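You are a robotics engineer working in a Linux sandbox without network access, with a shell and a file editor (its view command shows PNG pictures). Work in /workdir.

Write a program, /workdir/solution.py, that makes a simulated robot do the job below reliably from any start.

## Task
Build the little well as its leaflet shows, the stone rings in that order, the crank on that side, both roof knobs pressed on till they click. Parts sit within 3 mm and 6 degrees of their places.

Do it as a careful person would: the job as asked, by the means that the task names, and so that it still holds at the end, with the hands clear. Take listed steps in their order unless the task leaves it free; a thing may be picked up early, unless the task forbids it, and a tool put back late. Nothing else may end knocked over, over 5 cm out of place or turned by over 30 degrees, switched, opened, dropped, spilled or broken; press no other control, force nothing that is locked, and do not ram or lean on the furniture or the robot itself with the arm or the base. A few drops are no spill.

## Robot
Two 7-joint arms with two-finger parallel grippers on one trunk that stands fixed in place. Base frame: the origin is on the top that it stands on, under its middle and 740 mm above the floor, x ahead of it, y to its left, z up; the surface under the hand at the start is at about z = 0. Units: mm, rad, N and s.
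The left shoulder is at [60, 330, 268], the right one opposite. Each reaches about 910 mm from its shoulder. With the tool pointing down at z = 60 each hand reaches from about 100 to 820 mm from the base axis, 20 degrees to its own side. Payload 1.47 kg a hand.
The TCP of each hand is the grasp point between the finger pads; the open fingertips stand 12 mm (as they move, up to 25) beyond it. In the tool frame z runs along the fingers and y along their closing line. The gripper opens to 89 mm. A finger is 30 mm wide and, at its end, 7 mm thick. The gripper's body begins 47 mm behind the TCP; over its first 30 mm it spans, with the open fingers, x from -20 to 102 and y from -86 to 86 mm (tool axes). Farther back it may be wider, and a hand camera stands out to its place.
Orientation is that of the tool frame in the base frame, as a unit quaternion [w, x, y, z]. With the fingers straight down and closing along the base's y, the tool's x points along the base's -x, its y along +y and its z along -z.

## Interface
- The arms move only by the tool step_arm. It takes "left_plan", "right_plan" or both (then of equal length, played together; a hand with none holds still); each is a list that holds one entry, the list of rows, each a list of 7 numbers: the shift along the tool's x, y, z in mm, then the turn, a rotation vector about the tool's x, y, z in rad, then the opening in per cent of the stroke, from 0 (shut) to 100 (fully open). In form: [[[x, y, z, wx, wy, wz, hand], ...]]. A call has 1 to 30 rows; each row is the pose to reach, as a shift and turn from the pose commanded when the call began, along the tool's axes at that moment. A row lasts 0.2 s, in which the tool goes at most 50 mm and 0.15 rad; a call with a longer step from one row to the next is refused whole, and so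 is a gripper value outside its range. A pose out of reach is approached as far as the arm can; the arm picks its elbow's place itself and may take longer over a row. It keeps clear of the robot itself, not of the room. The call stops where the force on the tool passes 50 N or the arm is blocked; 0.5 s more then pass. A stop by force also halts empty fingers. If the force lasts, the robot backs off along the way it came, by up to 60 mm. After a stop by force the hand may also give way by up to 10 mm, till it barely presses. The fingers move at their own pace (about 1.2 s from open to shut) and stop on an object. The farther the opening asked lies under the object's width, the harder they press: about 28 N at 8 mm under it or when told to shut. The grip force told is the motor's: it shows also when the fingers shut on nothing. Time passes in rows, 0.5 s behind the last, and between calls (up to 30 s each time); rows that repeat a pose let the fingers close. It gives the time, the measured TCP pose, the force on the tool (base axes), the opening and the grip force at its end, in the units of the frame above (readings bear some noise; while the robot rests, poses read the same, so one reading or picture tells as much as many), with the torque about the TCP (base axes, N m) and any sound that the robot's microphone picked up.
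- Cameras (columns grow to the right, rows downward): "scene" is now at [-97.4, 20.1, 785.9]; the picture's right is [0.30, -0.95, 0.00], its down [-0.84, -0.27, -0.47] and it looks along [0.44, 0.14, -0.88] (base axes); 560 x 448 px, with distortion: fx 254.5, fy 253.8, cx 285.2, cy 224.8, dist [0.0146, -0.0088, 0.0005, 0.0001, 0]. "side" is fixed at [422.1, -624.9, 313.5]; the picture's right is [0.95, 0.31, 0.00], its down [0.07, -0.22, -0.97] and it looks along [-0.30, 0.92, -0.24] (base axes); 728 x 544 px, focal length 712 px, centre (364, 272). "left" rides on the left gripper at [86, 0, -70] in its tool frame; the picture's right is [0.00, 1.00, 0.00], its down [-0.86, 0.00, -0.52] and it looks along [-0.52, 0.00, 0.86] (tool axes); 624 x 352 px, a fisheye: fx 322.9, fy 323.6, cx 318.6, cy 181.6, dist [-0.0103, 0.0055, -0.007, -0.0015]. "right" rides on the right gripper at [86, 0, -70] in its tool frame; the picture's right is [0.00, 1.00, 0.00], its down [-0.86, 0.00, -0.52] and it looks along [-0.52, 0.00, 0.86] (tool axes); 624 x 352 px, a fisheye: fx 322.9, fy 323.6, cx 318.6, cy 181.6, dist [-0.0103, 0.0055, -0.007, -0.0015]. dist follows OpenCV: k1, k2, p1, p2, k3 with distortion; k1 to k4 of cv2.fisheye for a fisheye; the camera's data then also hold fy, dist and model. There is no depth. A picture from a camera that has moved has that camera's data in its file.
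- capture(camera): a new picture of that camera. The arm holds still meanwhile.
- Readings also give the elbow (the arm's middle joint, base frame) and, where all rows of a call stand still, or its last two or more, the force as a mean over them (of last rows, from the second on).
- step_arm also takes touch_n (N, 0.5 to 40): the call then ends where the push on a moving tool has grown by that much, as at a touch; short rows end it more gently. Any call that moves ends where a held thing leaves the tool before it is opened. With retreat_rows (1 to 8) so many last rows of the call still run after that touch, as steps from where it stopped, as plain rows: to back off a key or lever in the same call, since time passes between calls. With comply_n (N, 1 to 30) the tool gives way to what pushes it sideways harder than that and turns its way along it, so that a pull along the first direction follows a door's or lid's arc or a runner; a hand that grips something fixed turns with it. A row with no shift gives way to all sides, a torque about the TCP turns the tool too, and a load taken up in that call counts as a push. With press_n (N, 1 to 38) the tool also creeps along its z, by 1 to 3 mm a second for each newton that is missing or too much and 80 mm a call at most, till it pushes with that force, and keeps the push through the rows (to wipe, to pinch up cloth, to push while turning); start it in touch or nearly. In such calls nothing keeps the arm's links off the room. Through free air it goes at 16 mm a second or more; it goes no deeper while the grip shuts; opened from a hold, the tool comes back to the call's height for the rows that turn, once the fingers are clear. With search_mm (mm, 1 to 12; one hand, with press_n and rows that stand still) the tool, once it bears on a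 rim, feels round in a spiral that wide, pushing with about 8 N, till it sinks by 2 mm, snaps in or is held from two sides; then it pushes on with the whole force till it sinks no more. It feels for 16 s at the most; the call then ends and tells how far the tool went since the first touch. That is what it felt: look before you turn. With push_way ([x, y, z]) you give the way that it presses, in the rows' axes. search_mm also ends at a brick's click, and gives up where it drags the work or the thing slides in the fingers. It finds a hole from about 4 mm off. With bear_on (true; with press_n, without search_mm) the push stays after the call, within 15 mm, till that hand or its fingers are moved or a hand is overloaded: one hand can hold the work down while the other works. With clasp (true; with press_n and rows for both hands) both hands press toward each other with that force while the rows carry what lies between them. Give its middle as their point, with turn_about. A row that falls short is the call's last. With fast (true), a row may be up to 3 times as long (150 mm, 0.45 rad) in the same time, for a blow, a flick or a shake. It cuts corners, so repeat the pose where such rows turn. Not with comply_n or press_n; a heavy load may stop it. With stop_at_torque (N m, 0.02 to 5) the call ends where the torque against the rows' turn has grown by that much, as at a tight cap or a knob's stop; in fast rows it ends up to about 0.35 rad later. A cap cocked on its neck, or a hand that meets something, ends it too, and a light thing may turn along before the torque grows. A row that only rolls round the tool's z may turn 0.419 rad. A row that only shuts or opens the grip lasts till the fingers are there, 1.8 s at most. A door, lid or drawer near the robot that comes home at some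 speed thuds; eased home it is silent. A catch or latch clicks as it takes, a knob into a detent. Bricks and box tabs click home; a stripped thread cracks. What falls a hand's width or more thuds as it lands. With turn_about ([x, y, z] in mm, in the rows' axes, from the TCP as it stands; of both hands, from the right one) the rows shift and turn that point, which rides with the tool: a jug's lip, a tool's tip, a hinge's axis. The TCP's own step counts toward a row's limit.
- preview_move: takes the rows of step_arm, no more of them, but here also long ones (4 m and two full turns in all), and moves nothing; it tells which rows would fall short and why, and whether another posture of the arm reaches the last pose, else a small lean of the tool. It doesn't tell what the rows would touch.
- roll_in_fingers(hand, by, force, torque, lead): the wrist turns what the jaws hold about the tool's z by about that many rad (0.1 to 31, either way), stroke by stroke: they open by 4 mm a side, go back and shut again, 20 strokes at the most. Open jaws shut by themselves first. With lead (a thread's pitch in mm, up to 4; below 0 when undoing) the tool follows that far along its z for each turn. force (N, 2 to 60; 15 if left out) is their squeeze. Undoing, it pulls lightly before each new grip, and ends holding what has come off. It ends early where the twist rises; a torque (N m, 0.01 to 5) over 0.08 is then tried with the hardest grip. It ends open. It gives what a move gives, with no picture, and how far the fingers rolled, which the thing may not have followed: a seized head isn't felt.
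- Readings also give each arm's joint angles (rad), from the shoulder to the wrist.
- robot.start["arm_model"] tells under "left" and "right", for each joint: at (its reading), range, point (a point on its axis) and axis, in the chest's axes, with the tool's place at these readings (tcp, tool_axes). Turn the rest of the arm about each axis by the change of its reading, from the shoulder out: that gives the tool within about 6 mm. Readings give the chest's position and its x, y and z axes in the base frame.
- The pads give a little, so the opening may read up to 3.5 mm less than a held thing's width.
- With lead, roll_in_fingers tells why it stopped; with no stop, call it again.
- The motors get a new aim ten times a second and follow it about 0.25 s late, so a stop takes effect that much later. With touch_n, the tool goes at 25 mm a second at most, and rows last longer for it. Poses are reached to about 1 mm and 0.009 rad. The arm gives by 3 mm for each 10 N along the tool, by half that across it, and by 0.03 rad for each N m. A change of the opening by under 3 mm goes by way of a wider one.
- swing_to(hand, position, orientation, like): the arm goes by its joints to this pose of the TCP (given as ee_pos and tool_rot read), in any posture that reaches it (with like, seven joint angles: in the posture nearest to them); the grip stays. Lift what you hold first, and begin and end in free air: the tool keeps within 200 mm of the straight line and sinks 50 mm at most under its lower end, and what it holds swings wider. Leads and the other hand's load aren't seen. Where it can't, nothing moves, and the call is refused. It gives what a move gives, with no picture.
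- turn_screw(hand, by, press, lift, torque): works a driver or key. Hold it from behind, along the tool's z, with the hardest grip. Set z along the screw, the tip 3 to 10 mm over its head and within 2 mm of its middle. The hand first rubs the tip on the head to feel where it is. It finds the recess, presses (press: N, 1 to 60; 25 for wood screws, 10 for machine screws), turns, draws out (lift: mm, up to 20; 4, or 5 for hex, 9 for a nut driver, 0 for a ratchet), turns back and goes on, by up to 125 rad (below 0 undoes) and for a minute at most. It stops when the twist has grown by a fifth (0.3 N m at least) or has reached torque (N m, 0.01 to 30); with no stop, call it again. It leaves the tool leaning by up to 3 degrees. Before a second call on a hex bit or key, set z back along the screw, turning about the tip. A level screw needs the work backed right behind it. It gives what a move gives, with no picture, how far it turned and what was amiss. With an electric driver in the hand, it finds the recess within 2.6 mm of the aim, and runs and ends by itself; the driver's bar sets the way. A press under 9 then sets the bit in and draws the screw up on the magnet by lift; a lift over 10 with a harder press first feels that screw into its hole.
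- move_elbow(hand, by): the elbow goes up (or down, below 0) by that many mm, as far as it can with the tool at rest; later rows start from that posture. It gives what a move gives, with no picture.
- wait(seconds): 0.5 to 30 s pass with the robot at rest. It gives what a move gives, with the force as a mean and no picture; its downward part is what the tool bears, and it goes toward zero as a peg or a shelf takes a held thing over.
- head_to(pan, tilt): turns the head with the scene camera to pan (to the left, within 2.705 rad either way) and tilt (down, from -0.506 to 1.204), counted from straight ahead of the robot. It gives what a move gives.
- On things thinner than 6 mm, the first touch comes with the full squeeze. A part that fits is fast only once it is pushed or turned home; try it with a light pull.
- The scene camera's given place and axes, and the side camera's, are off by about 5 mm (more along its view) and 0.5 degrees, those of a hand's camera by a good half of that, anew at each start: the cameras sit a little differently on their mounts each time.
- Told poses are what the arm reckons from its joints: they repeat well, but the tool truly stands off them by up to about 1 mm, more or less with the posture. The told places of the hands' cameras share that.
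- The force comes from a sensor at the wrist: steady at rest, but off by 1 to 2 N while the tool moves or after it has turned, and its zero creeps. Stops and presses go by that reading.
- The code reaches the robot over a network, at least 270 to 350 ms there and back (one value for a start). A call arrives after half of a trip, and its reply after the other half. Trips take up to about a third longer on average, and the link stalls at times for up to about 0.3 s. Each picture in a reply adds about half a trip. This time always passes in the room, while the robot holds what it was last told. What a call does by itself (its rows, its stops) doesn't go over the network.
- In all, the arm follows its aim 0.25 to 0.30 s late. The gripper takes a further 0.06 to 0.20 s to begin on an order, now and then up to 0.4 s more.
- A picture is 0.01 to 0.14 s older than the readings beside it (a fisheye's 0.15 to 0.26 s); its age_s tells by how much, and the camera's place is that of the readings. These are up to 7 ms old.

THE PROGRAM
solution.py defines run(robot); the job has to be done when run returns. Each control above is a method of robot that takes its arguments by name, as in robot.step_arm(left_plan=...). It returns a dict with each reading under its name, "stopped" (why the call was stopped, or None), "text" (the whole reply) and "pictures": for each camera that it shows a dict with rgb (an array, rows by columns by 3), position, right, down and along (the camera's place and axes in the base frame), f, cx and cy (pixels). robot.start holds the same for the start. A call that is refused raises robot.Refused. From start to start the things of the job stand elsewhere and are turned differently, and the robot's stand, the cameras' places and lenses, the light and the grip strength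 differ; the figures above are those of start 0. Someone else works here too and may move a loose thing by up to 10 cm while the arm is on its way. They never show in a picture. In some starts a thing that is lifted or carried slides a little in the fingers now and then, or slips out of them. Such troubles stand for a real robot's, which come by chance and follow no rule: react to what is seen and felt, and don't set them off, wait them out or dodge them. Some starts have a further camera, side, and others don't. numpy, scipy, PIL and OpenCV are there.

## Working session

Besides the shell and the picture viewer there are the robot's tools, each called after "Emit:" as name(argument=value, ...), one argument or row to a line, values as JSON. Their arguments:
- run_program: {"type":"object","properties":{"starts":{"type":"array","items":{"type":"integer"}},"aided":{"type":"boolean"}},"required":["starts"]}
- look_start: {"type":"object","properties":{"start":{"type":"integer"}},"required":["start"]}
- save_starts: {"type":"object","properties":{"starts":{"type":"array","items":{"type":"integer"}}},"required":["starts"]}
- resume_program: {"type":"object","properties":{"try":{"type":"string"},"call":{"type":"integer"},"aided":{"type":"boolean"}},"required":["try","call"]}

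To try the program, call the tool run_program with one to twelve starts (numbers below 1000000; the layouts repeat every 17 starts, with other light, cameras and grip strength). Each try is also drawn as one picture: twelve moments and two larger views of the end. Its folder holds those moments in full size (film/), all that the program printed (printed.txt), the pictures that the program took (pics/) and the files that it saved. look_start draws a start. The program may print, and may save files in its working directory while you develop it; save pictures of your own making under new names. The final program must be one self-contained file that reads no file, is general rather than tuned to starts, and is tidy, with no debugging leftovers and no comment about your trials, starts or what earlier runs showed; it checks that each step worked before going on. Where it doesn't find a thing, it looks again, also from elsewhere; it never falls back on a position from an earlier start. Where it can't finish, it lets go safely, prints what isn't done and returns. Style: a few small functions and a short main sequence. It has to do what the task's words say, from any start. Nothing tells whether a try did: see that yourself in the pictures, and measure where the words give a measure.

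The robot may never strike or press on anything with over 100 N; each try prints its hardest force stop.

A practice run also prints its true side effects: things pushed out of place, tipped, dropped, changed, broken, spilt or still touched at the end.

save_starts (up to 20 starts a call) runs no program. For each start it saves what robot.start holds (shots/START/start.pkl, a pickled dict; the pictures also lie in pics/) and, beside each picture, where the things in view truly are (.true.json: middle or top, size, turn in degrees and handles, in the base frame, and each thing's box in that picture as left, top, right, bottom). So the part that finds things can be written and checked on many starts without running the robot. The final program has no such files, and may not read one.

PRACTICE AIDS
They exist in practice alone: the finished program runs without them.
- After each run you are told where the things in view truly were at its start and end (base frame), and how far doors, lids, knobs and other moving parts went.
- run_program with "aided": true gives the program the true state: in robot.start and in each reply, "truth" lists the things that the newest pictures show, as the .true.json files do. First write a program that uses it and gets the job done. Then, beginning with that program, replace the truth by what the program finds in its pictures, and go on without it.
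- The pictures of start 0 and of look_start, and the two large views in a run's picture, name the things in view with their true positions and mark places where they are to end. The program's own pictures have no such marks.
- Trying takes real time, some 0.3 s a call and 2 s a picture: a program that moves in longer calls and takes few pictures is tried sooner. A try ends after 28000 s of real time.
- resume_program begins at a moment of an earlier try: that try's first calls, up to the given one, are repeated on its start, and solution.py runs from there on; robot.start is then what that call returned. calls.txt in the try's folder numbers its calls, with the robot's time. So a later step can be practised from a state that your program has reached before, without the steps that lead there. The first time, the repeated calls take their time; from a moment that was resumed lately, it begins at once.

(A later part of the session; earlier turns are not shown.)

```bash
cd /workdir; cat src/40_arm.py src/50_room.py
```

```text
# ---------------------------------------------------------------- an arm

class Trouble(Exception):
    """A step didn't work out; it may be tried anew."""


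def wrap(angle):
    return (angle + np.pi) % (2 * np.pi) - np.pi


class Arm:
    """Kinematics, clear paths and the moves of one arm. The room gives the solids to keep clear of."""

    def __init__(self, robot, name, room):
        self.robot, self.name, self.room = robot, name, room
        self.reply = robot.start
        self.grip, self.aim = self.opening, self.pose
        self.mount_error = np.eye(4)
        self.carry(None, None)
        self.sounds = []
        model = robot.start["arm_model"][name]
        chest = shift(*robot.start["chest position"])
        chest[:3, :3] = np.transpose(robot.start["chest axes"])
        self.limits = np.array(model["range"])
        self.axes, self.pivots = unit(model["axis"] @ chest[:3, :3].T), moved(chest, model["point"])
        tool = shift(*model["tcp"])
        tool[:3, :3] = np.transpose(model["tool_axes"])
        upright = self.links(-np.array(model["at"]))
        self.flange = upright[7] @ chest @ tool
        self.axes = np.array([link[:3, :3] @ axis for link, axis in zip(upright, self.axes)])
        self.pivots = np.array([moved(link, pivot) for link, pivot in zip(upright, self.pivots)])
        self.foot = self.pivots[0] * (1, 1, 0)
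        outward = np.array([1, np.sign(self.foot[1]), 1])
        self.spheres = np.array([(link, *(self.foot + outward * point), radius)
                                 for link, a, b, radius in LINKS for point in np.linspace(a, b, 3)])
        self.column = [rod(64, (0, 14), shift(*self.foot)), rod(50, (0, 200), shift(*self.foot)),
                       box((-105, 0), (-35, 35), (0, 70), shift(*self.foot))]
        self.mount = inv(self.pose) @ camera_pose(robot.start["pictures"][name])

    def reading(self, key):
        return np.array(self.reply[f"{self.name}_{key}"], float)

    @property
    def pose(self):
        pose = shift(*self.reading("ee_pos"))
        pose[:3, :3] = Rotation.from_quat(np.roll(self.reading("tool_rot"), -1)).as_matrix()
        return pose

    @property
    def joints(self):
        return self.reading("joint angles")

    @property
    def opening(self):
        return float(self.reading("gripper_width"))

    @property
    def hand(self):
        """The gripper and its load as spheres in the tool's frame."""
        return np.vstack([hand_spheres(self.grip), self.load])

    def carry(self, part, held):
        """Notes which part the fingers hold, and its pose in the tool's frame."""
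        self.part, self.held, self.load = part, held, np.zeros((0, 4))
        if part:
            points = outline(placed(held, part.kind.shape), spot(self.mount), 16)[0]
            points = np.unique(np.rint(points / 3), axis=0) * 3
            self.load, part.pose = np.column_stack([points, np.full(len(points), 2)]), None

    def leftmost(self):
        """The greatest y that the arm takes up."""
        return max((self.body(self.joints)[:, 1] + self.spheres[:, 4]).max(),
                   (moved(self.pose, self.hand[:, :3])[:, 1] + self.hand[:, 3]).max())

    def links(self, joints):
        """How each link has moved at these joint angles (of any number of postures)."""
        turns = Rotation.from_rotvec((joints[..., None] * self.axes).reshape(-1, 3)).as_matrix()
        steps = np.tile(np.eye(4), (*joints.shape, 1, 1))
        steps[..., :3, :3] = turns.reshape(*joints.shape, 3, 3)
        steps[..., :3, 3] = self.pivots - (steps[..., :3, :3] @ self.pivots[..., None])[..., 0]
        links = [np.broadcast_to(np.eye(4), (*joints.shape[:-1], 4, 4))]
        for k in range(7):
            links.append(links[-1] @ steps[..., k, :, :])
        return np.stack(links, -3)

    def tools(self, joints):
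        return self.links(joints)[..., 7, :, :] @ self.flange

    def converge(self, joints, poses, rounds=14):
        """The nearest postures that reach the poses, and by how much they miss."""
        for _ in range(rounds):
            links = self.links(joints)
            tools = links[:, 7] @ self.flange
            axes = (links[:, :7, :3, :3] @ self.axes[..., None])[..., 0]
            pivots = (links[:, :7, :3, :3] @ self.pivots[..., None])[..., 0] + links[:, :7, :3, 3]
            rates = np.concatenate([np.cross(axes, tools[:, None, :3, 3] - pivots) / 300, axes], -1)
            turns = Rotation.from_matrix(poses[:, :3, :3] @ tools[:, :3, :3].swapaxes(1, 2)).as_rotvec()
            miss = np.concatenate([(poses - tools)[:, :3, 3] / 300, turns], -1)
            step = (rates @ np.linalg.solve(rates.swapaxes(1, 2) @ rates + 1e-3 * np.eye(6), miss[..., None]))[..., 0]
            joints = joints + step / np.maximum(1, 2 * np.abs(step).max(1, keepdims=True))
        return joints, 300 * norm(miss, axis=1)

    def body(self, joints):
        """The middles of the links' spheres."""
        links = self.links(joints)[..., self.spheres[:, 0].astype(int), :, :]
        return (links[..., :3, :3] @ self.spheres[:, 1:4, None])[..., 0] + links[..., :3, 3]

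    def solids(self, links):
        """The column and these links, as they stand."""
        return self.column + [ball(radius, middle) for middle, (link, *_, radius) in zip(self.body(self.joints), self.spheres)
                              if link in links]

    def link_room(self, joints, solids):
        """How far the arm keeps from the solids and, with the hand, from itself."""
        link, radius, body = self.spheres[:, 0], self.spheres[:, 4], self.body(joints)
        room = (distance(solids, body[:, link > 1]) - radius[link > 1]).min(1)
        hand = hand_spheres(self.grip)
        hand, tools = hand[hand[:, 3] > 10], self.tools(joints)
        outer = np.concatenate([body[:, link > 4], hand[:, :3] @ tools[:, :3, :3].swapaxes(1, 2) + tools[:, None, :3, 3]], 1)
        sizes = np.r_[radius[link > 4], hand[:, 3]]
        apart = norm(outer[:, :, None] - body[:, None, link < 4], axis=-1) - sizes[:, None] - radius[link < 4]
        return np.minimum(room, np.minimum(apart.min((1, 2)), (distance(self.column, outer) - sizes).min(1)))

    @staticmethod
    def hand_room(tools, spheres, solids):
        """How far spheres that ride on the tool keep from the solids at each of its poses."""
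        points = spheres[:, :3] @ tools[:, :3, :3].swapaxes(1, 2) + tools[:, None, :3, 3]
        return (distance(solids, points) - spheres[:, 3]).min(1)

    def postures(self, poses):
        """A good posture for each pose, and its cost: infinite where there is none."""
        poses, swivels = np.array(poses), np.array([-2, -1.4, -0.9, -0.5, -0.2, 0, 0.2, 0.5, 0.9, 1.4, 2])
        wrists = poses[:, :3, 3] - 200 * poses[:, :3, 2] - self.foot
        reach = np.clip(norm(wrists[:, :2], axis=1) / 700, 0.3, 0.9)[:, None]
        seeds = np.zeros((len(poses), len(swivels), 7))
        seeds[..., 0], seeds[..., 2] = np.arctan2(wrists[:, 1], wrists[:, 0])[:, None] - swivels, swivels
        seeds[..., 1], seeds[..., 3], seeds[..., 5] = 2.2 * reach - 1.4, 3.6 - 2.4 * reach, 1.2
        seeds[..., ::2] *= self.axes[::2, 2]
        seeds, goals = seeds.reshape(-1, 7), np.repeat(poses, len(swivels), 0)
        twisted = self.tools(seeds)[:, :3, :3].swapaxes(1, 2) @ goals[:, :3, :3]
        seeds[:, 6] = self.axes[6, 2] * np.arctan2(twisted[:, 1, 0] - twisted[:, 0, 1], twisted[:, 0, 0] + twisted[:, 1, 1])
        joints, miss = self.converge(seeds, goals)
        joints[:, ::2] = wrap(joints[:, ::2])
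        spare = np.minimum(joints - self.limits[:, 0], self.limits[:, 1] - joints)
        room = self.link_room(joints, self.room.fixed())
        cost = (np.abs(joints - self.joints) @ [2, 2, 2, 2, 1, 1, 0.6] + 2 * joints[:, 4] ** 2 + joints[:, 2] ** 2
                + 150 * (np.maximum(0.35 - spare, 0) ** 2).sum(1) + (np.maximum(55 - room, 0) / 9) ** 2)
        cost[(miss > 1) | (spare.min(1) < 0.04) | (room < 12) | (joints[:, 3] < 0.55)] = np.inf
        best = np.arange(len(poses)) * len(swivels) + cost.reshape(len(poses), -1).argmin(1)
        return joints[best], cost[best]

    def follow(self, joints, poses):
        """The postures that the arm takes along a row of poses, and whether it can."""
        for pose in poses:
            joints, miss = self.converge(joints[-1:], pose[None], 4)
            if miss[0] > 2 or (np.abs(joints[0] - self.limits.mean(1)) > np.ptp(self.limits, axis=1) / 2 - 0.01).any():
                return False
            if self.link_room(joints, self.room.fixed())[0] < 8:
                return False
        return True

    def swing_is_clear(self, a, b):
        """Whether the joints can go straight from a to b; an end that is tight itself allows as much."""
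        joints = np.linspace(a, b, int(np.abs(b - a).max() / 0.03) + 3)
        tools, solids = self.tools(joints), self.room.solids()
        rooms = [self.link_room(joints, self.room.fixed()), self.hand_room(tools, self.hand, solids + self.column)]
        ramp = np.minimum(np.arange(len(joints)), 6)
        return all((room >= np.minimum(np.minimum(room[0] + ramp, room[-1] + ramp[::-1]) - 1.5, 14)).all() for room in rooms)

    def route(self, goal):
        """Postures that lead to the goal posture without touching anything, or None."""
        start, ends = self.joints, self.tools(np.array([self.joints, goal]))
        if self.swing_is_clear(start, goal):
            return [goal]
        between = self.tools((start + goal) / 2)
        rises = (25, 60, 110, 170, 240)
        offers = [shift(dx, dy, dz) @ pose for dz in rises for pose in (*ends, between)
                  for dx, dy in ((0, 0), (60, -50), (-40, -70))]
        offers += [shift(*(self.foot + (300, dy, dz))) @ turn(z=yaw) @ DOWN
                   for dy in (-150, 0) for dz in (260, 380) for yaw in (90, 180, 270)]
        joints, cost = self.postures(offers)
        joints = joints[np.isfinite(cost)]
        solids = self.room.solids() + self.column
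        joints = joints[self.hand_room(self.tools(joints), self.hand, solids) > 12]
        nodes = [start, *joints, goal]
        places = self.tools(np.array(nodes))[:, :3, 3]
        lengths = norm(np.array(nodes)[:, None] - nodes, axis=-1) + norm(places[:, None] - places, axis=-1) / 150 + 0.5
        known = {}
        for count in (1, 2, 3):
            chains = [(0, *middle, len(nodes) - 1) for middle in itertools.permutations(range(1, len(nodes) - 1), count)]
            for chain in sorted(chains, key=lambda chain: lengths[chain[:-1], chain[1:]].sum()):
                legs = sorted(zip(chain, chain[1:]), key=lambda leg: (known.get(leg, True), leg not in known))
                for leg in legs:
                    if leg not in known and len(known) < 400:
                        known[leg] = self.swing_is_clear(nodes[leg[0]], nodes[leg[1]])
                    if not known.get(leg):
                        break
                else:
                    return [nodes[k] for k in chain[1:]]
        return None

    def call(self, control, aim, **arguments):
        """Runs a control that leads to the aim, and returns why it was stopped, if it was."""
        try:
            self.reply = getattr(self.robot, control)(**arguments)
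        except self.robot.Refused as refusal:
            raise Trouble(f"the robot refused a move: {refusal}") from None
        miss = untwist(inv(aim) @ self.pose)
        self.aim = aim if norm(miss[:3]) < 1.5 and norm(miss[3:]) < 1 and not self.reply["stopped"] else self.pose
        self.sounds += re.findall(r"snap|click|pop", " ".join(re.findall(r"heard:.*", self.reply["text"])))
        if self.part and self.opening < self.part.kind.pinch.width - 6:
            raise Trouble(f"the {self.part.name} slipped out of the fingers")
        return self.reply["stopped"]

    def swing(self, route):
        for joints in route:
            pose = self.tools(joints)
            quaternion = np.roll(Rotation.from_matrix(pose[:3, :3]).as_quat(), 1)
            stop = self.call("swing_to", pose, hand=self.name, position=spot(pose).tolist(),
                             orientation=quaternion.tolist(), like=joints.tolist())
            if stop or np.abs(self.joints - joints).max() > 0.8:
                raise Trouble(f"a swing went astray: {stop}")

    def travel(self, poses, costs=0, then=None):
        """Swings to the best of the poses that can be reached, and returns its index.

        then gives for each pose one that the tool must be able to go on to in a straight line."""
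        poses = np.array(poses)
        clear = np.flatnonzero(self.hand_room(poses, self.hand, self.room.solids() + self.column) > 3)
        if len(clear):
            joints, cost = self.postures(poses[clear])
            cost += (costs + np.zeros(len(poses)))[clear]
            routes = 0
            for k in np.argsort(cost)[:np.isfinite(cost).sum()]:
                if then is None or self.follow(joints[k:k + 1], straight(poses[clear[k]], then[clear[k]], 20)):
                    route, routes = self.route(joints[k]), routes + 1
                    if route:
                        self.swing(route)
                        return clear[k]
                    if routes == 4:
                        break
        raise Trouble("found no clear way")

    def step(self, poses, **options):
        sixes = [untwist(inv(self.aim) @ pose) for pose in poses]
        rows = [[*six[:3].tolist(), *np.radians(six[3:]).tolist(), 100 * min(self.grip / FULLY_OPEN, 1)] for six in sixes]
        return self.call("step_arm", poses[-1], **{f"{self.name}_plan": [rows]}, **options)

    def move(self, pose, stride=25):
        """Goes straight to a near pose."""
        stop = self.step(straight(self.aim, pose, stride))
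        if stop:
            raise Trouble(f"a move was stopped: {stop}")

    def feel(self, pose, stride, force):
        """Goes straight to a near pose unless it meets this force; tells whether it did."""
        return bool(self.step(straight(self.aim, pose, stride), touch_n=force))

    def can_move(self, pose):
        """Whether the straight way to a near pose is clear."""
        poses = straight(self.aim, pose, 15)
        return (self.hand_room(np.array(poses), self.hand, self.room.solids() + self.column).min() > 5
                and self.follow(self.joints[None], poses))

        self.grip = opening
        return self.step([self.aim])

    def look(self):
        return View(self.robot.capture(camera=self.name)["pictures"][self.name], self)

    def view_poses(self, target, ways, distances):
        """Tool poses whose camera looks at the target along one of the ways, in any roll."""
        poses = []
        for way, far, roll in itertools.product(ways, distances, range(0, 360, 30)):
            camera = shift(*(target - far * way))
            camera[:3, :3] = Rotation.align_vectors([way], [[0, 0, 1]])[0].as_matrix()
            poses.append(camera @ turn(z=roll) @ inv(self.mount))
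        return np.array(poses)


def straight(a, b, stride):
    """Up to 30 poses from a (left out) to b, about a stride and at most 7 degrees apart."""
    six = untwist(inv(a) @ b)
    count = min(int(max(norm(six[:3]) / stride, norm(six[3:]) / 7)) + 1, 30)
    return [a @ twist(six * k / count) for k in range(1, count + 1)]
# ---------------------------------------------------------------- finding things

SURE = 0.24  # a fit that scores less isn't believed


class Thing:
    """A thing of the kit. Its riders are the parts that stand in it or on it."""

    def __init__(self, name, pose=None):
        self.name, self.kind, self.pose, self.riders = name, KINDS[name], pose, []

    @property
    def solids(self):
        return [] if self.pose is None else placed(self.pose, self.kind.shape)

    @property
    def laden(self):
        """Its kind, with the riders as part of the shape."""
        if not self.riders:
            return self.kind
        more = placed(inv(self.pose), [solid for rider in self.riders for solid in rider.solids])
        return self.kind._replace(shape=self.kind.shape + more, period=360)

    def move_to(self, pose):
        for rider in self.riders:
            rider.pose = pose @ inv(self.pose) @ rider.pose
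        self.pose = pose


class Room:
    """What is known of the place. Things not known are taken to be no higher than the clutter."""

    def __init__(self):
        self.wall, self.wall_strength, self.clutter = 2000, 0.12, 275
        self.base, self.leaflet, self.block = Thing("base"), Thing("leaflet"), Thing("block")
        self.idle_arm, self.parts, self.views = [], [], []
        self.vacant, self.shunned = [], []

    @property
    def posts(self):
        """The posts that stand on the base, by the number of their socket."""
        return {int(spot(inv(self.base.pose) @ part.pose)[0] > 0): part for part in self.base.riders if part.name == "post"}

    def fixed(self):
        wall = box((-500, 1500), (self.wall, self.wall + 500), (0, 1500))
        return [wall, *HEAD_POLE, *self.idle_arm, *self.leaflet.solids[:1]]

    def things(self, but=()):
        return [solid for thing in (self.base, self.block, *self.parts) if thing not in but for solid in thing.solids]

    def floor(self):
        return [box((-500, 1500), (-1500, 1500), (-50, self.clutter))]

    def solids(self):
        return self.fixed() + self.things() + self.floor()

    def note(self, view):
        """Keeps a view of the table, and takes the wall to stand just behind the table's edge in it."""
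        self.views.append(view)
        strength, edge = table_edge(view, int(spot(view.camera)[1]) + 30)
        if strength > self.wall_strength:
            self.wall, self.wall_strength = edge + 5, strength

    def search(self, thing, views, middle, half, yaws=None):
        """The best fit for a thing within half of the middle, apart from the other things."""
        kind, others = thing.laden, self.things([thing, *thing.riders])
        plan = Plan(views, middle[:2], half, HEAD_POLE + others)
        guesses = plan.guesses(thing.kind, np.eye(4), yaws or range(0, kind.period or 1, 5))
        fits = [settle(kind, pose, views, HEAD_POLE + others) for pose in guesses]
        fits = [found for found in fits if np.median(distance(others, moved(found.pose, kind.probes))) > 2]
        return max(fits, key=lambda found: found.score, default=NOTHING)


def look_down(arm, x, y, heights, turned=0):
    """Takes a picture of the table round a spot, with its long side about along y unless turned."""
    ways = [moved(turn(z=around) @ turn(y=lean), (0, 0, -1)) for around, lean in [(0, 0), *((a, 15) for a in range(0, 360, 60))]]
    poses = arm.view_poses(np.array([x, y, 0]), ways, heights)
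    cameras = turn(z=turned) @ poses @ arm.mount
    try:
        arm.travel(poses, 100 * (1 + cameras[:, 2, 2]) + 10 * (1 + poses[:, 2, 2]) + 8 * abs(cameras[:, 0, 0]))
    except Trouble:
        return []
    arm.room.note(arm.look())
    return arm.room.views[-1:]


def park(arm, room):
    arm.travel([shift(*(arm.foot + (270, -50, 350))) @ turn(z=yaw) @ DOWN for yaw in range(-60, 61, 30)])
    room.idle_arm = arm.solids(range(1, 8)) + [ball(110, moved(arm.pose, (20, 0, -70)))]


def find_base(arm, room):
    start = spot(arm.pose)[1] - 100
    for x, dy in itertools.product((280, 480, 150), (0, -250, 250, -500)):
        views = look_down(arm, x, start + dy, (400, 440))
        found = room.search(room.base, views, (x, start + dy), (300, 450)) if views else NOTHING
        if found.score > SURE:
            room.base.pose = found.pose
            return
    raise Trouble("didn't find the base")


def find_leaflet(arm, room):
    x, y, _ = spot(room.base.pose)
    for dy in (0, 150, -150, 300, -300):
        look_down(arm, x + 200, y + dy, (400, 440))
        found = room.search(room.leaflet, room.views, (x + 280, y), (160, 500), range(-110, -69))
        if found.score > SURE:
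            room.leaflet.pose, room.clutter = found.pose, 170
            return
    raise Trouble("didn't find the leaflet")


def find(arm, room, thing, around):
    """Finds a thing on the table in the views so far, or else in new ones, first from over a spot."""
    x, y, _ = spot(room.base.pose)
    lookouts = [(x + dx, y + dy) for dx in (-130, 130) for dy in (-190, 0, 190)]
    lookouts = [around[:2], *sorted(lookouts, key=lambda at: norm(at - around[:2]))]
    for k, at in enumerate(lookouts * 2):
        found = room.search(thing, room.views[-6:], (x, y), (360, 420)) if room.views else NOTHING
        log('find', thing.name, k, found.score, None if found.pose is None else untwist(found.pose))
        if found.score > SURE:
            thing.move_to(found.pose)
            return
        look_down(arm, *at, (270, 310), 90 * (k >= len(lookouts)))
    raise Trouble(f"didn't find the {thing.name}")


def find_posts(room):
    """Finds which way the two posts stand in their block."""
    block = room.block
    block.pose = settle(block.kind, block.pose, room.views, (), (8, 8, 0, 0, 0, 4)).pose
    ways = [[block.pose @ nest @ turn(z=yaw) for yaw in range(0, 360, 90)] for nest in NESTS]
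    poses = [max(way, key=lambda pose: fit(KINDS["post"].shape, pose, room.views, (2, 2, 0, 0, 0, 2), block.solids).score)
             for way in ways]
    block.riders = [Thing("post", pose) for pose in poses]
    room.parts = list(block.riders)


def calibrate_on_base(arm, room):
    views = []
    for yaw in (90, 180, 270):
        offers = list(itertools.product((0, -20, 20), (115, 145, 185)))
        arm.travel([shift(*spot(room.base.pose)[:2], z) @ turn(z=yaw + more) @ DOWN for more, z in offers],
                   [abs(more) / 4 + z / 4 for more, z in offers])
        views.append(arm.look())
    room.base.pose = calibrate(arm, room.base.kind.shape, room.base.pose, views)


def survey(arm, room):
    """Finds the base, the leaflet and all parts, and calibrates the hand's camera."""
    find_base(arm, room)
    find_leaflet(arm, room)
    x, y, _ = spot(room.base.pose)
    for dx, dy in ((110, 170), (-110, 170), (-130, -150), (110, -150)):
        look_down(arm, x + dx, y + dy, (300, 340))
    find(arm, room, room.block, np.array([x, y + 150]))
    find_posts(room)
    room.clutter = 55
    calibrate_on_base(arm, room)
    find_posts(room)
    for name in ("roof", "beam", "windlass", "red ring", "cream ring", "grey ring", "grey ring", "knob", "knob", "pail"):
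        room.parts.append(Thing(name))
        find(arm, room, room.parts[-1], np.array([x - 100, y + 100]))
```

```bash
cd /workdir; cat src/55_leaflet.py src/60_pick.py src/70_put.py src/80_job.py; cat dev/log.py
```

```text
# ---------------------------------------------------------------- reading the leaflet

# Patches of the sheet: the flanks of the rings in steps 2 and 3, in the order in which they go on,
# and the two ends of the well as drawn from above, where the crank may stand out.
RING_MARKS = [dots(u + np.r_[-10:-4.9:0.5, 5:10.1:0.5], v + np.r_[-4:3.1:0.5], [0])
              for u, v in ((-50, 222.5), (-50, 240), (50.5, 225), (50.5, 241))]
CRANK_MARKS = [dots(u + np.r_[-6:6.1:0.5], np.r_[43:53:0.5], [0]) for u in (170, 78)]

# Where a part belongs on the base, how far above that it meets what guides it, and the sockets whose posts do that.
Place = namedtuple("Place", "pose depth guides", defaults=[()])


def inks(arm, room, marks):
    """Yields the tints in patches of the leaflet, against its paper, from one viewpoint after another."""
    leaflet = room.leaflet
    for far, aside, tilt in itertools.product((175, 215), (0, 15, -15), (0, 15)):
        sheet = leaflet.pose @ SHEET
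        way = (sheet @ turn(-tilt, aside))[:3, 2] * -1
        poses = arm.view_poses(moved(sheet, np.vstack(marks).mean(0)), [way], [far])
        try:
            arm.travel(poses, 30 * abs((poses @ arm.mount)[:, 2, 0]))
        except Trouble:
            continue
        view = arm.look()
        leaflet.pose = fit(leaflet.kind.shape, leaflet.pose, [view, *room.views[:2]], (8, 8, 0, 0, 0, 2)).pose
        if view.sees(moved(leaflet.pose @ SHEET, np.vstack(marks))).all():
            around = [mark.mean(0) + dots(np.r_[-24:25:2], np.r_[-6:7:2], [0]) for mark in marks]
            tints, papers = ([view.tints(moved(leaflet.pose @ SHEET, mark)) for mark in some] for some in (marks, around))
            yield [tint - paper[paper[:, 0] > np.percentile(paper[:, 0], 80)].mean(0) for tint, paper in zip(tints, papers)]


def lead(values):
    """By how much the greatest value exceeds the next."""
    return np.diff(np.sort(values))[-1]


def read_rings(arm, room):
    """The rings from the bottom up: the reddest drawn is the red one, and the warmest other one the cream one."""
    for patches in inks(arm, room, RING_MARKS):
        tints = np.array([patch[patch[:, 0] < np.median(patch[:, 0])].mean(0) for patch in patches])
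        red = tints[:, 1].argmax()
        warmth = np.where(np.arange(4) == red, -1, tints[:, 1] + tints[:, 2])
        log('rings', tints[:, 1], warmth)
        if lead(tints[:, 1]) > 0.06 and lead(warmth) > 0.02:
            return [{red: "red ring", warmth.argmax(): "cream ring"}.get(k, "grey ring") for k in range(4)]
    raise Trouble("couldn't read the order of the rings")


def read_crank(arm, room):
    """The windlass's turn on the base: 0 with its crank on the right, 180 with it on the left."""
    for patches in inks(arm, room, CRANK_MARKS):
        wood = [np.percentile(patch[:, 1], 98) for patch in patches]
        log('crank', np.array(wood))
        if lead(wood) > 0.05:
            return 180 * np.argmax(wood)
    raise Trouble("couldn't read the side of the crank")


def read_steps(arm, room):
    rings, crank = read_rings(arm, room), read_crank(arm, room)
    return [*((name, Place(SHAFT @ shift(z=12 * k), 46 - 12 * k)) for k, name in enumerate(rings)),
            ("pail", Place(SEAT, 6)),
            *(("post", Place(socket, 18)) for socket in SOCKETS[::-1]),
            ("windlass", Place(shift(0, 8.3, 87.6) @ turn(z=crank), 9, (0, 1))),
            ("beam", Place(shift(0, 20, 126), 45, (0, 1))),
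            ("roof", Place(shift(0, 20, 127), 35, (0, 1))),
            *(("knob", Place(SOCKETS[k] @ shift(z=150), 7, (k,))) for k in (0, 1))]
# ---------------------------------------------------------------- picking up

LEANS = np.array([0, 8, -8, 16, -16, 24, -24, 32, -32])
GAP = 7  # between each open finger and the part


def grasp(kind, lean):
    """The tool's pose in the frame of a part that it holds with this lean about the closing line."""
    width, height, floor, _ = kind.pinch
    aside = np.clip(lean / 2, -9, 9)
    over = (height - floor - (15 - abs(aside)) * np.sin(np.radians(abs(lean)))) / np.cos(np.radians(lean))
    return shift(z=height) @ turn(y=lean) @ DOWN @ shift(aside, 0, over - fingertip(width))


def spins(period):
    return np.array([turn(z=yaw) for yaw in range(0, 360, period or 15)])


def awkwardness(arm, room, part, tools):
    """The cost of having the hand round the part at these poses: infinite if it can't get there untouched."""
    width = part.kind.pinch.width
    spheres = np.vstack([hand_spheres(width), hand_spheres(width + 2 * GAP)])
    solids = room.things([part]) + room.fixed() + arm.column
    clear = np.min([arm.hand_room(shift(z=rise) @ tools, spheres, solids) for rise in (0, 15, 35)], 0)
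    low = arm.hand_room(tools, spheres[spheres[:, 3] > 10], room.floor()) < 0
    cost = 40 / np.maximum(clear, 1) + 8 * low + arm.postures(tools)[1] / 2
    for pose in room.shunned:
        near = norm((tools - pose)[:, :2, 3], axis=1) < 80
        cost += 20 * near * np.exp(-2 * ((tools - pose)[:, :3, :3] ** 2).sum((1, 2)))
    return np.where(clear > 1, cost, np.inf)


def raised(arm, room, tools):
    """The poses lifted until the hand and its load are well over the things."""
    rises, solids = np.arange(150, 0, -6), room.things() + room.floor()
    clear = np.cumprod([arm.hand_room(shift(z=rise) @ tools, arm.hand, solids) > 12 for rise in rises], 0)
    return np.array([shift(z=rises[max(count - 1, 0)]) @ tool for count, tool in zip(clear.sum(0), tools)])


def lift(arm, room):
    arm.move(raised(arm, room, arm.aim[None])[0], 15)


def go_over(arm, room, tools, costs):
    """Goes over the best of the poses from which the tool can come straight down; gives its index."""
    best = np.argsort(costs)[:min(12, np.isfinite(costs).sum())]
    if not len(best):
        raise Trouble("the hand doesn't fit there")
    return best[arm.travel(raised(arm, room, tools[best]), costs[best], tools[best])]


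def come_down(arm, tool, force):
    """Goes over the pose and then down to it; tells whether a touch stopped it."""
    arm.move(shift(z=max(spot(arm.aim)[2] - spot(tool)[2], 0)) @ tool)
    return arm.feel(tool, 5, force)


def hold_options(arm, room, part, goal):
    """All ways to hold the part, and what each costs in picking it up and in putting it at the goal."""
    kind = part.kind
    yaws = np.array([turn(z=yaw + half) for yaw in kind.pinch.yaws for half in (0, 180)])
    holds = yaws @ np.array([grasp(kind, lean) for lean in LEANS])[:, None]
    take, give = (awkwardness(arm, room, part, pose @ holds.reshape(-1, 4, 4)).reshape(holds.shape[:2])
                  for pose in (part.pose, goal))
    if kind.period == 0:
        give = give.min(1, keepdims=True)
    if kind.period == 180:
        give = np.minimum(give[:, ::2], give[:, 1::2]).repeat(2, 1)
    return holds.reshape(-1, 4, 4), (take + give + abs(LEANS)[:, None] / 2).ravel()


def apart(kind, a, b):
    """How far a part's ends are from each other's in two poses, whichever way round it looks the same."""
    ends = kind.probes[[0, -1]] * (bool(kind.period), bool(kind.period), 1)
    return min(norm(moved(a, ends) - moved(b @ spin, ends), axis=1).max() for spin in spins(kind.period))


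def look_again(arm, room, part):
    """Finds the part anew under the hand; tells whether it still lay where it was taken to be."""
    thing = room.block if part in room.block.riders else part
    view, before = arm.look(), thing.pose
    found = settle(thing.laden, before, [view], room.things([thing, *thing.riders]))
    other = room.search(thing, [view], spot(before), (170, 170))
    log('look', part.name, found.score, untwist(inv(before) @ found.pose)[[0, 1, 5]], 'other', other.score, apart(thing.kind, before, other.pose) if other.score else None)
    DEV('hover', arm, part, view, before, found.pose)
    found = other if other.score > 1.1 * found.score else found
    if found.score > SURE:
        thing.move_to(found.pose)
    else:
        room.views = [view]
        find(arm, room, thing, spot(before))
    return found.score > SURE and apart(thing.kind, before, thing.pose) < 8


def pick(arm, room, part, goal):
    """Picks the part up in a way that lets it be put at the goal."""
    kind = part.kind
    arm.set_grip(kind.pinch.width + 2 * GAP)
    for _ in range(4):
        holds, costs = hold_options(arm, room, part, goal)
        hold = holds[go_over(arm, room, part.pose @ holds, costs)]
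        if look_again(arm, room, part):
            break
    else:
        raise Trouble(f"the {part.name} didn't stay put")
    tool = min(part.pose @ spins(kind.period) @ hold, key=lambda pose: norm(untwist(inv(arm.pose) @ pose)[3:]))
    if come_down(arm, tool, 5):
        raise Trouble(f"touched something on the way to the {part.name}")
    view = arm.look()
    found = fit(kind.shape, part.pose, [view], (2, 2, 0, 0, 0, 2), room.things([part]))
    log('between', found.score, found.seen, untwist(inv(part.pose) @ found.pose)[[0, 1, 5]], 'hold', untwist(inv(DOWN) @ tool)[3:])
    DEV('between', arm, part, view, part.pose)
    if found.score < SURE:
        raise Trouble(f"the {part.name} isn't between the fingers")
    arm.set_grip(0)
    log('shut', arm.opening)
    if abs(arm.opening - kind.pinch.width + 1) > 4:
        raise Trouble(f"missed the {part.name}")
    if part in room.block.riders:
        room.block.riders.remove(part)
    elif spot(part.pose)[2] < 2:
        room.vacant.append(part.pose)
    arm.carry(part, inv(hold))
    lift(arm, room)
# ---------------------------------------------------------------- putting in place

# Tries at an opening, in steps along the camera's way of looking, which is measured worst, and across it.
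NUDGES = 0.9 * np.array([(0, 0), (0, 0), (1, 0), (-1, 0), (0, 1), (0, -1), (2, 0), (-2, 0), (1, 1), (-1, -1), (1, -1), (-1, 1)])


def measure_hold(arm, room, views):
    """Works out from pictures how the part sits in the fingers, where it may have slid."""
    part = arm.part
    for view in views:
        pose, shape = view.tool @ arm.held, part.kind.shape
        pinch = view.tool @ shift(*moved(arm.held, (0, 0, part.kind.pinch.height)))
        firm = fit(shape, pose, [view], (1.5, 1.5, 0.3, 1, 1.5, 0.5), room.things(), pinch)
        slid = fit(shape, pose, [view], (4, 1, 9, 1, 10, 1), room.things(), pinch)
        six = lambda found: untwist(inv(pinch) @ found.pose @ inv(pose) @ pinch)
        log('hold firm', firm.score, six(firm)[[0, 1, 4]], 'slid', slid.score, six(slid)[[0, 2, 4]], 'SLID' * (slid.score > 1.2 * firm.score))
        DEV('measure', arm, part, view, arm.held, room.base.pose)
        found = slid if slid.score > 1.2 * firm.score else firm
        if found.score < SURE:
            raise Trouble(f"can't make out the {part.name} in the fingers")
        arm.carry(part, inv(view.tool) @ found.pose)
        view.screens += placed(found.pose, shape)


def measure_base(room, views):
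    """Sets the base's pose right, as this posture of the arm sees it, and works out how the posts lean."""
    base = room.base
    found = fit(base.kind.shape, base.pose, views, (3, 3, 1, 0, 0, 1), room.things([base]))
    log('base', found.score, found.seen, untwist(inv(base.pose) @ found.pose)[[0, 1, 2, 5]])
    if found.score > 0.35:
        base.move_to(found.pose)
    for post in room.posts.values() if len(views) > 1 else ():
        found = fit(post.kind.shape, post.pose, views, (0.5, 0.5, 0, 3, 3, 1), room.things([post]), post.pose @ shift(z=9))
        log('  post', found.score, found.seen, moved(inv(room.base.pose) @ found.pose, (0, 0, 157))[:2])
        if found.score > 0.35:
            post.pose = found.pose


def side_views(arm):
    """Pictures from the left and right of where the hand is, to see past what it holds."""
    middle, views = arm.aim, []
    for side in (1, -1):
        poses = [shift(*side * far * middle[:3, 1] + (0, 0, up)) @ middle for far in (90, 65, 40) for up in (0, 30)]
        arm.move(next(filter(arm.can_move, poses), middle))
        views.append(arm.look())
        arm.move(middle)
    return views


def entry_shift(room, place):
    """The motion that takes a part from straight over its place to where the leaning posts meet it."""
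    if not place.guides:
        return np.eye(4)
    height = (0, 0, 157 if spot(place.pose)[2] > 112 else 87)
    upright = np.array([moved(room.base.pose @ SOCKETS[k], height)[:2] for k in place.guides])
    leaning = np.array([moved(room.posts[k].pose, height)[:2] for k in place.guides])
    ways = [(points[-1] - points[0]) @ (1, 1j) for points in (upright, leaning)]
    yaw = np.angle(ways[1] * ways[0].conjugate(), deg=True) if len(place.guides) > 1 else 0
    return shift(*leaning.mean(0)) @ turn(z=yaw) @ shift(*-upright.mean(0))


def bring(arm, room, place):
    """Carries the part over its place and measures both; gives the pose on the base that the part is to take."""
    goals = place.pose @ spins(arm.part.kind.period)
    tools = room.base.pose @ goals @ inv(arm.held)
    blind = [hidden(room.things(), moved(tool, arm.load[:, :3]), spot(tool @ arm.mount)).mean()
             for tool in shift(z=place.depth) @ tools]
    goal = goals[go_over(arm, room, tools, awkwardness(arm, room, arm.part, tools) + 40 * np.array(blind))]
    views = side_views(arm) if place.guides else [arm.look()]
    measure_hold(arm, room, views)
    measure_base(room, views)
    return goal


def insert(arm, room, place, goal, nudge):
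    """Lowers the part into its place, bringing leaning posts upright with it; gives how far it stayed short."""
    ahead = unit(arm.aim[:3, 0] * (1, 1, 0))
    home = shift(*nudge[0] * ahead + nudge[1] * np.cross(ahead, (0, 0, 1))) @ room.base.pose @ goal @ inv(arm.held)
    entry = entry_shift(room, place) @ home
    if arm.part.name == "knob":
        home = entry
    if not (come_down(arm, shift(z=place.depth + 4) @ entry, 5) or arm.feel(shift(z=place.depth - 5) @ entry, 1.5, 5)):
        if not arm.feel(shift(z=min(2, place.depth - 5)) @ home, 4, 8):
            arm.feel(shift(z=-4) @ home, 1, 6)
    log('insert', nudge, 'short', spot(arm.pose)[2] - spot(home)[2], 'of', place.depth, 'foot', (spot(arm.pose @ arm.held) - spot(home @ arm.held))[:2])
    return spot(arm.pose)[2] - spot(home)[2]


def put(arm, room, place):
    """Puts the held part in its place and lets go of it."""
    goal, part = bring(arm, room, place), arm.part
    for nudge in NUDGES:
        short = insert(arm, room, place, goal, nudge)
        if -3.5 < short < min(4, place.depth - 2.5):
            release(arm, room, room.base.pose @ goal)
            return
        DEV('down', arm, part, arm.look(), arm.held, room.base.pose)
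        if 0.7 < short - place.depth < 8:
            # It met the rim early, so it is farther along the camera's line of sight than it seemed.
            sight = spot(arm.held) - spot(arm.mount)
            arm.carry(part, shift(*sight * (place.depth - short) / (arm.aim[2, :3] @ sight)) @ arm.held)
        arm.move(shift(z=max(place.depth - short, 0) + 14) @ arm.aim, 8)
        measure_hold(arm, room, [arm.look()])
    raise Trouble(f"the {part.name} didn't go in")


def release(arm, room, pose):
    part = arm.part
    arm.carry(None, None)
    part.pose = pose
    arm.set_grip(part.kind.pinch.width + 2 * GAP)
    lift(arm, room)


def is_in_place(arm, room, part, place):
    """Looks from both sides whether the part sits where it belongs, and if so counts it to the base."""
    views = side_views(arm)
    measure_base(room, views)
    goals = room.base.pose @ place.pose @ spins(part.kind.period)
    middle = shift(z=part.kind.probes[:, 2].mean())
    goal = min(goals, key=lambda goal: norm(goal - part.pose))
    found = fit(part.kind.shape, goal, views, (5, 5, 5, 4, 4, 4 * bool(part.kind.period)), room.things([part]), goal @ middle)
    off = untwist(inv(goal @ middle) @ found.pose @ middle)
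    log('check', found.score, found.seen, off)
    for view in views: DEV('check', arm, part, view, goal)
    if found.score > SURE and norm(off[:2]) < 6 and abs(off[2]) < 3 and norm(off[3:5]) < 6:
        part.pose = found.pose if part.name == "post" else goal
        room.base.riders.append(part)
        return True
    return False
# ---------------------------------------------------------------- the job

def recover(arm, room, part):
    """After trouble: lifts the hand, and finds the part again if it has left the fingers."""
    room.shunned.append(arm.pose)
    if arm.part:
        try:
            arm.set_grip(0)
        except Trouble:
            arm.carry(None, None)
            room.views = []
    if not arm.part:
        arm.set_grip(part.kind.pinch.width + 2 * GAP)
    lift(arm, room)
    if part.pose is None and not arm.part:
        find(arm, room, part, spot(arm.pose))


def fit_part(arm, room, name, place):
    """Does one step of the leaflet, trying anew after trouble."""
    goal = room.base.pose @ place.pose
    parts = [part for part in room.parts if part.name == name and part not in room.base.riders]
    part = min(parts, key=lambda part: hold_options(arm, room, part, goal)[1].min()) if len(parts) > 1 else parts[0]
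    room.shunned = []
    for _ in range(5):
        try:
            if not arm.part:
                pick(arm, room, part, goal)
            put(arm, room, place)
            if is_in_place(arm, room, part, place):
                return
            raise Trouble(f"the {name} doesn't sit right")
        except Trouble as trouble:
            print(f"Trying anew: {trouble}")
            log('TROUBLE', str(trouble), arm.reply['clock'], spot(arm.pose))
            recover(arm, room, part)
    raise Trouble(f"gave up on the {name}")


def run(robot):
    room = Room()
    arm = Arm(robot, "left", room)
    steps = RESUME(arm, room)
    if not steps:
        room.wall = 13 + arm.leftmost()
        park(Arm(robot, "right", room), room)
        survey(arm, room)
        steps = read_steps(arm, room)
        log('wall', room.wall, 'base', untwist(room.base.pose), len(room.views))
    while steps:
        DEV('step', arm, room, steps)
        fit_part(arm, room, *steps[0])
        steps.pop(0)
    log('END', arm.reply['clock'], time.process_time())
import pickle, time, base64
np.set_printoptions(precision=2, suppress=True, linewidth=250)
LOG = open('log.txt', 'w') if __name__ != 'solution' else None
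RECORD = []
RECFILE = open('record.pks', 'wb') if LOG else None
CALLS = [0]
STATE = None
def log(*a):
    print(*[('%.2f' % x if isinstance(x, float) else x) for x in a], file=LOG, flush=True)
_init = View.__init__
def _keep(self, picture, arm):
    _init(self, picture, arm); CALLS[0] += 1; self.raw = (picture, {k: x for k, x in arm.reply.items() if k not in ('pictures', 'truth')}, arm.mount_error)
View.__init__ = _keep
def DEV(tag, arm, *a):
    if tag == 'step':
        room, steps = a; k = 12 - len(steps)
        log('== STEP', k, steps[0][0], 'clock', arm.reply['clock'], 'cpu', time.process_time(), 'call', CALLS[0])
        pickle.dump(dict(k=k, calls=CALLS[0], start={x: y for x, y in START[0].items() if x not in ('pictures', 'truth')} | {'pictures': {n: {x: y for x, y in p.items() if x != 'rgb'} for n, p in START[0]['pictures'].items()}},
                         mount=arm.mount_error, aim=arm.aim, grip=arm.grip, wall=room.wall, clutter=room.clutter, idle=[tuple(s) for s in room.idle_arm], vacant=room.vacant, steps=[(n, tuple(p)) for n, p in steps],
                         poses=[t.pose for t in (room.base, room.leaflet, room.block)], parts=[(t.name, t.pose, t in room.base.riders, t in room.block.riders) for t in room.parts]), open(f'state{k}.pkl', 'wb'))
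        return
    if tag == 'gripped':
        a = (a[0], arm.look(), a[0].pose)
    RECORD.append((tag, a[0].name, a[1].raw, a[2:]))
    pickle.dump(RECORD.pop(), RECFILE); RECFILE.flush()
START = []
_ainit = Arm.__init__
def _anew(self, robot, name, room):
    now = robot.start
    if STATE: robot.start = STATE['start']
    START.append(robot.start)
    _ainit(self, robot, name, room)
    robot.start = self.reply = now
Arm.__init__ = _anew
def RESUME(arm, room):
    if not STATE: return []
    s = STATE; CALLS[0] = s['calls']
    arm.mount_error, arm.aim, arm.grip = s['mount'], s['aim'], s['grip']
    room.wall, room.wall_strength, room.clutter, room.idle_arm = s['wall'], 9, s['clutter'], [Solid(*x) for x in s['idle']]
    room.base.pose, room.leaflet.pose, room.block.pose = s['poses']
    room.parts = [Thing(n, p) for n, p, *_ in s['parts']]; room.vacant = s['vacant']
    room.base.riders, room.block.riders = ([t for t, x in zip(room.parts, s['parts']) if x[k]] for k in (2, 3))
    arm.step([arm.aim])
    return [(n, Place(*p)) for n, p in s['steps']]
_call = Arm.call
def _logged(self, control, aim, **arguments):
    CALLS[0] += 1
    try:
        return _call(self, control, aim, **arguments)
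    finally:
        for line in self.reply['text'].split('\n'):
            if any(w in line for w in ('leant', 'click', 'thud', 'sound', 'heard')): log('  TEXT', line[:200])
        stop = self.reply['stopped']
        if stop and 'changed by as much as was asked' not in stop: log('  STOP', control, stop[:160], 'opening', self.opening)
Arm.call = _logged
```

```bash
cd /workdir; ls runs | tr '\n' ' '; for d in runs/008* runs/009* runs/018*; do echo $d $(ls --time-style=full-iso -ltr $d/pics | sed -n '2p;$p' | awk '{print substr($7,1,8)}') $(ls --time-style=full-iso -l $d/calls.txt | awk '{print substr($7,1,8)}'); done; ls runs/018*; ls dev
```

```text
002_start0 003_start8 004_start16 005_start1 006_start16 007_start0 007_start16 008_start1 008_start2 008_start3 008_start4 008_start5 008_start6 008_start7 008_start8 009_start10 009_start11 009_start12 009_start13 009_start14 009_start15 009_start9 010_start9 011_start9 012_start9 013_start9 014_start9 015_start9 016_start9 017_start9 018_start26 runs/008_start1 00:00:00 00:00:00 00:00:00
runs/008_start2 00:00:00 00:00:00 00:00:00
runs/008_start3 00:00:00 00:00:00 00:00:00
runs/008_start4 00:00:00 00:00:00 00:00:00
runs/008_start5 00:00:00 00:00:00 00:00:00
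runs/008_start6 00:00:00 00:00:00 00:00:00
runs/008_start7 00:00:00 00:00:00 00:00:00
runs/008_start8 00:00:00 00:00:00 00:00:00
runs/009_start10 00:00:00 00:00:00 00:00:00
runs/009_start11 00:00:00 00:00:00 00:00:00
runs/009_start12 00:00:00 00:00:00 00:00:00
runs/009_start13 00:00:00 00:00:00 00:00:00
runs/009_start14 00:00:00 00:00:00 00:00:00
runs/009_start15 00:00:00 00:00:00 00:00:00
runs/009_start9 00:00:00 00:00:00 00:00:00
runs/018_start26 00:00:00 00:00:00 00:00:00
calls.txt
film
film.png
log.txt
pics
printed.txt
record.pks
solution.py
state0.pkl
state1.pkl
state10.pkl
state11.pkl
state2.pkl
state3.pkl
state4.pkl
state5.pkl
state6.pkl
state7.pkl
state8.pkl
state9.pkl
armfit.py
cache_cal0.pkl
cache_cal1.pkl
cache_cal10.pkl
cache_cal11.pkl
cache_cal12.pkl
cache_cal13.pkl
cache_cal14.pkl
cache_cal15.pkl
cache_cal16.pkl
cache_cal2.pkl
cache_cal3.pkl
cache_cal4.pkl
cache_cal5.pkl
cache_cal6.pkl
cache_cal7.pkl
cache_cal8.pkl
cache_cal9.pkl
cam.py
d1.py
d2.py
data.py
dims.py
kin.py
lib0.py
lib1.py
log.py
m.png
mont.py
ortho.py
p1.json
plan.py
rec.py
refine.py
res.pkl
sheet.py
state.py
summ.py
summ.txt
t1.py
t2.py
t3.py
t4.py
t5.py
t6.py
t7.py
t8.py
t9.py
t_collect.py
t_noise.py
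u1.py
u2.py
u3.py
u4.py
u5.py
u6.py
```

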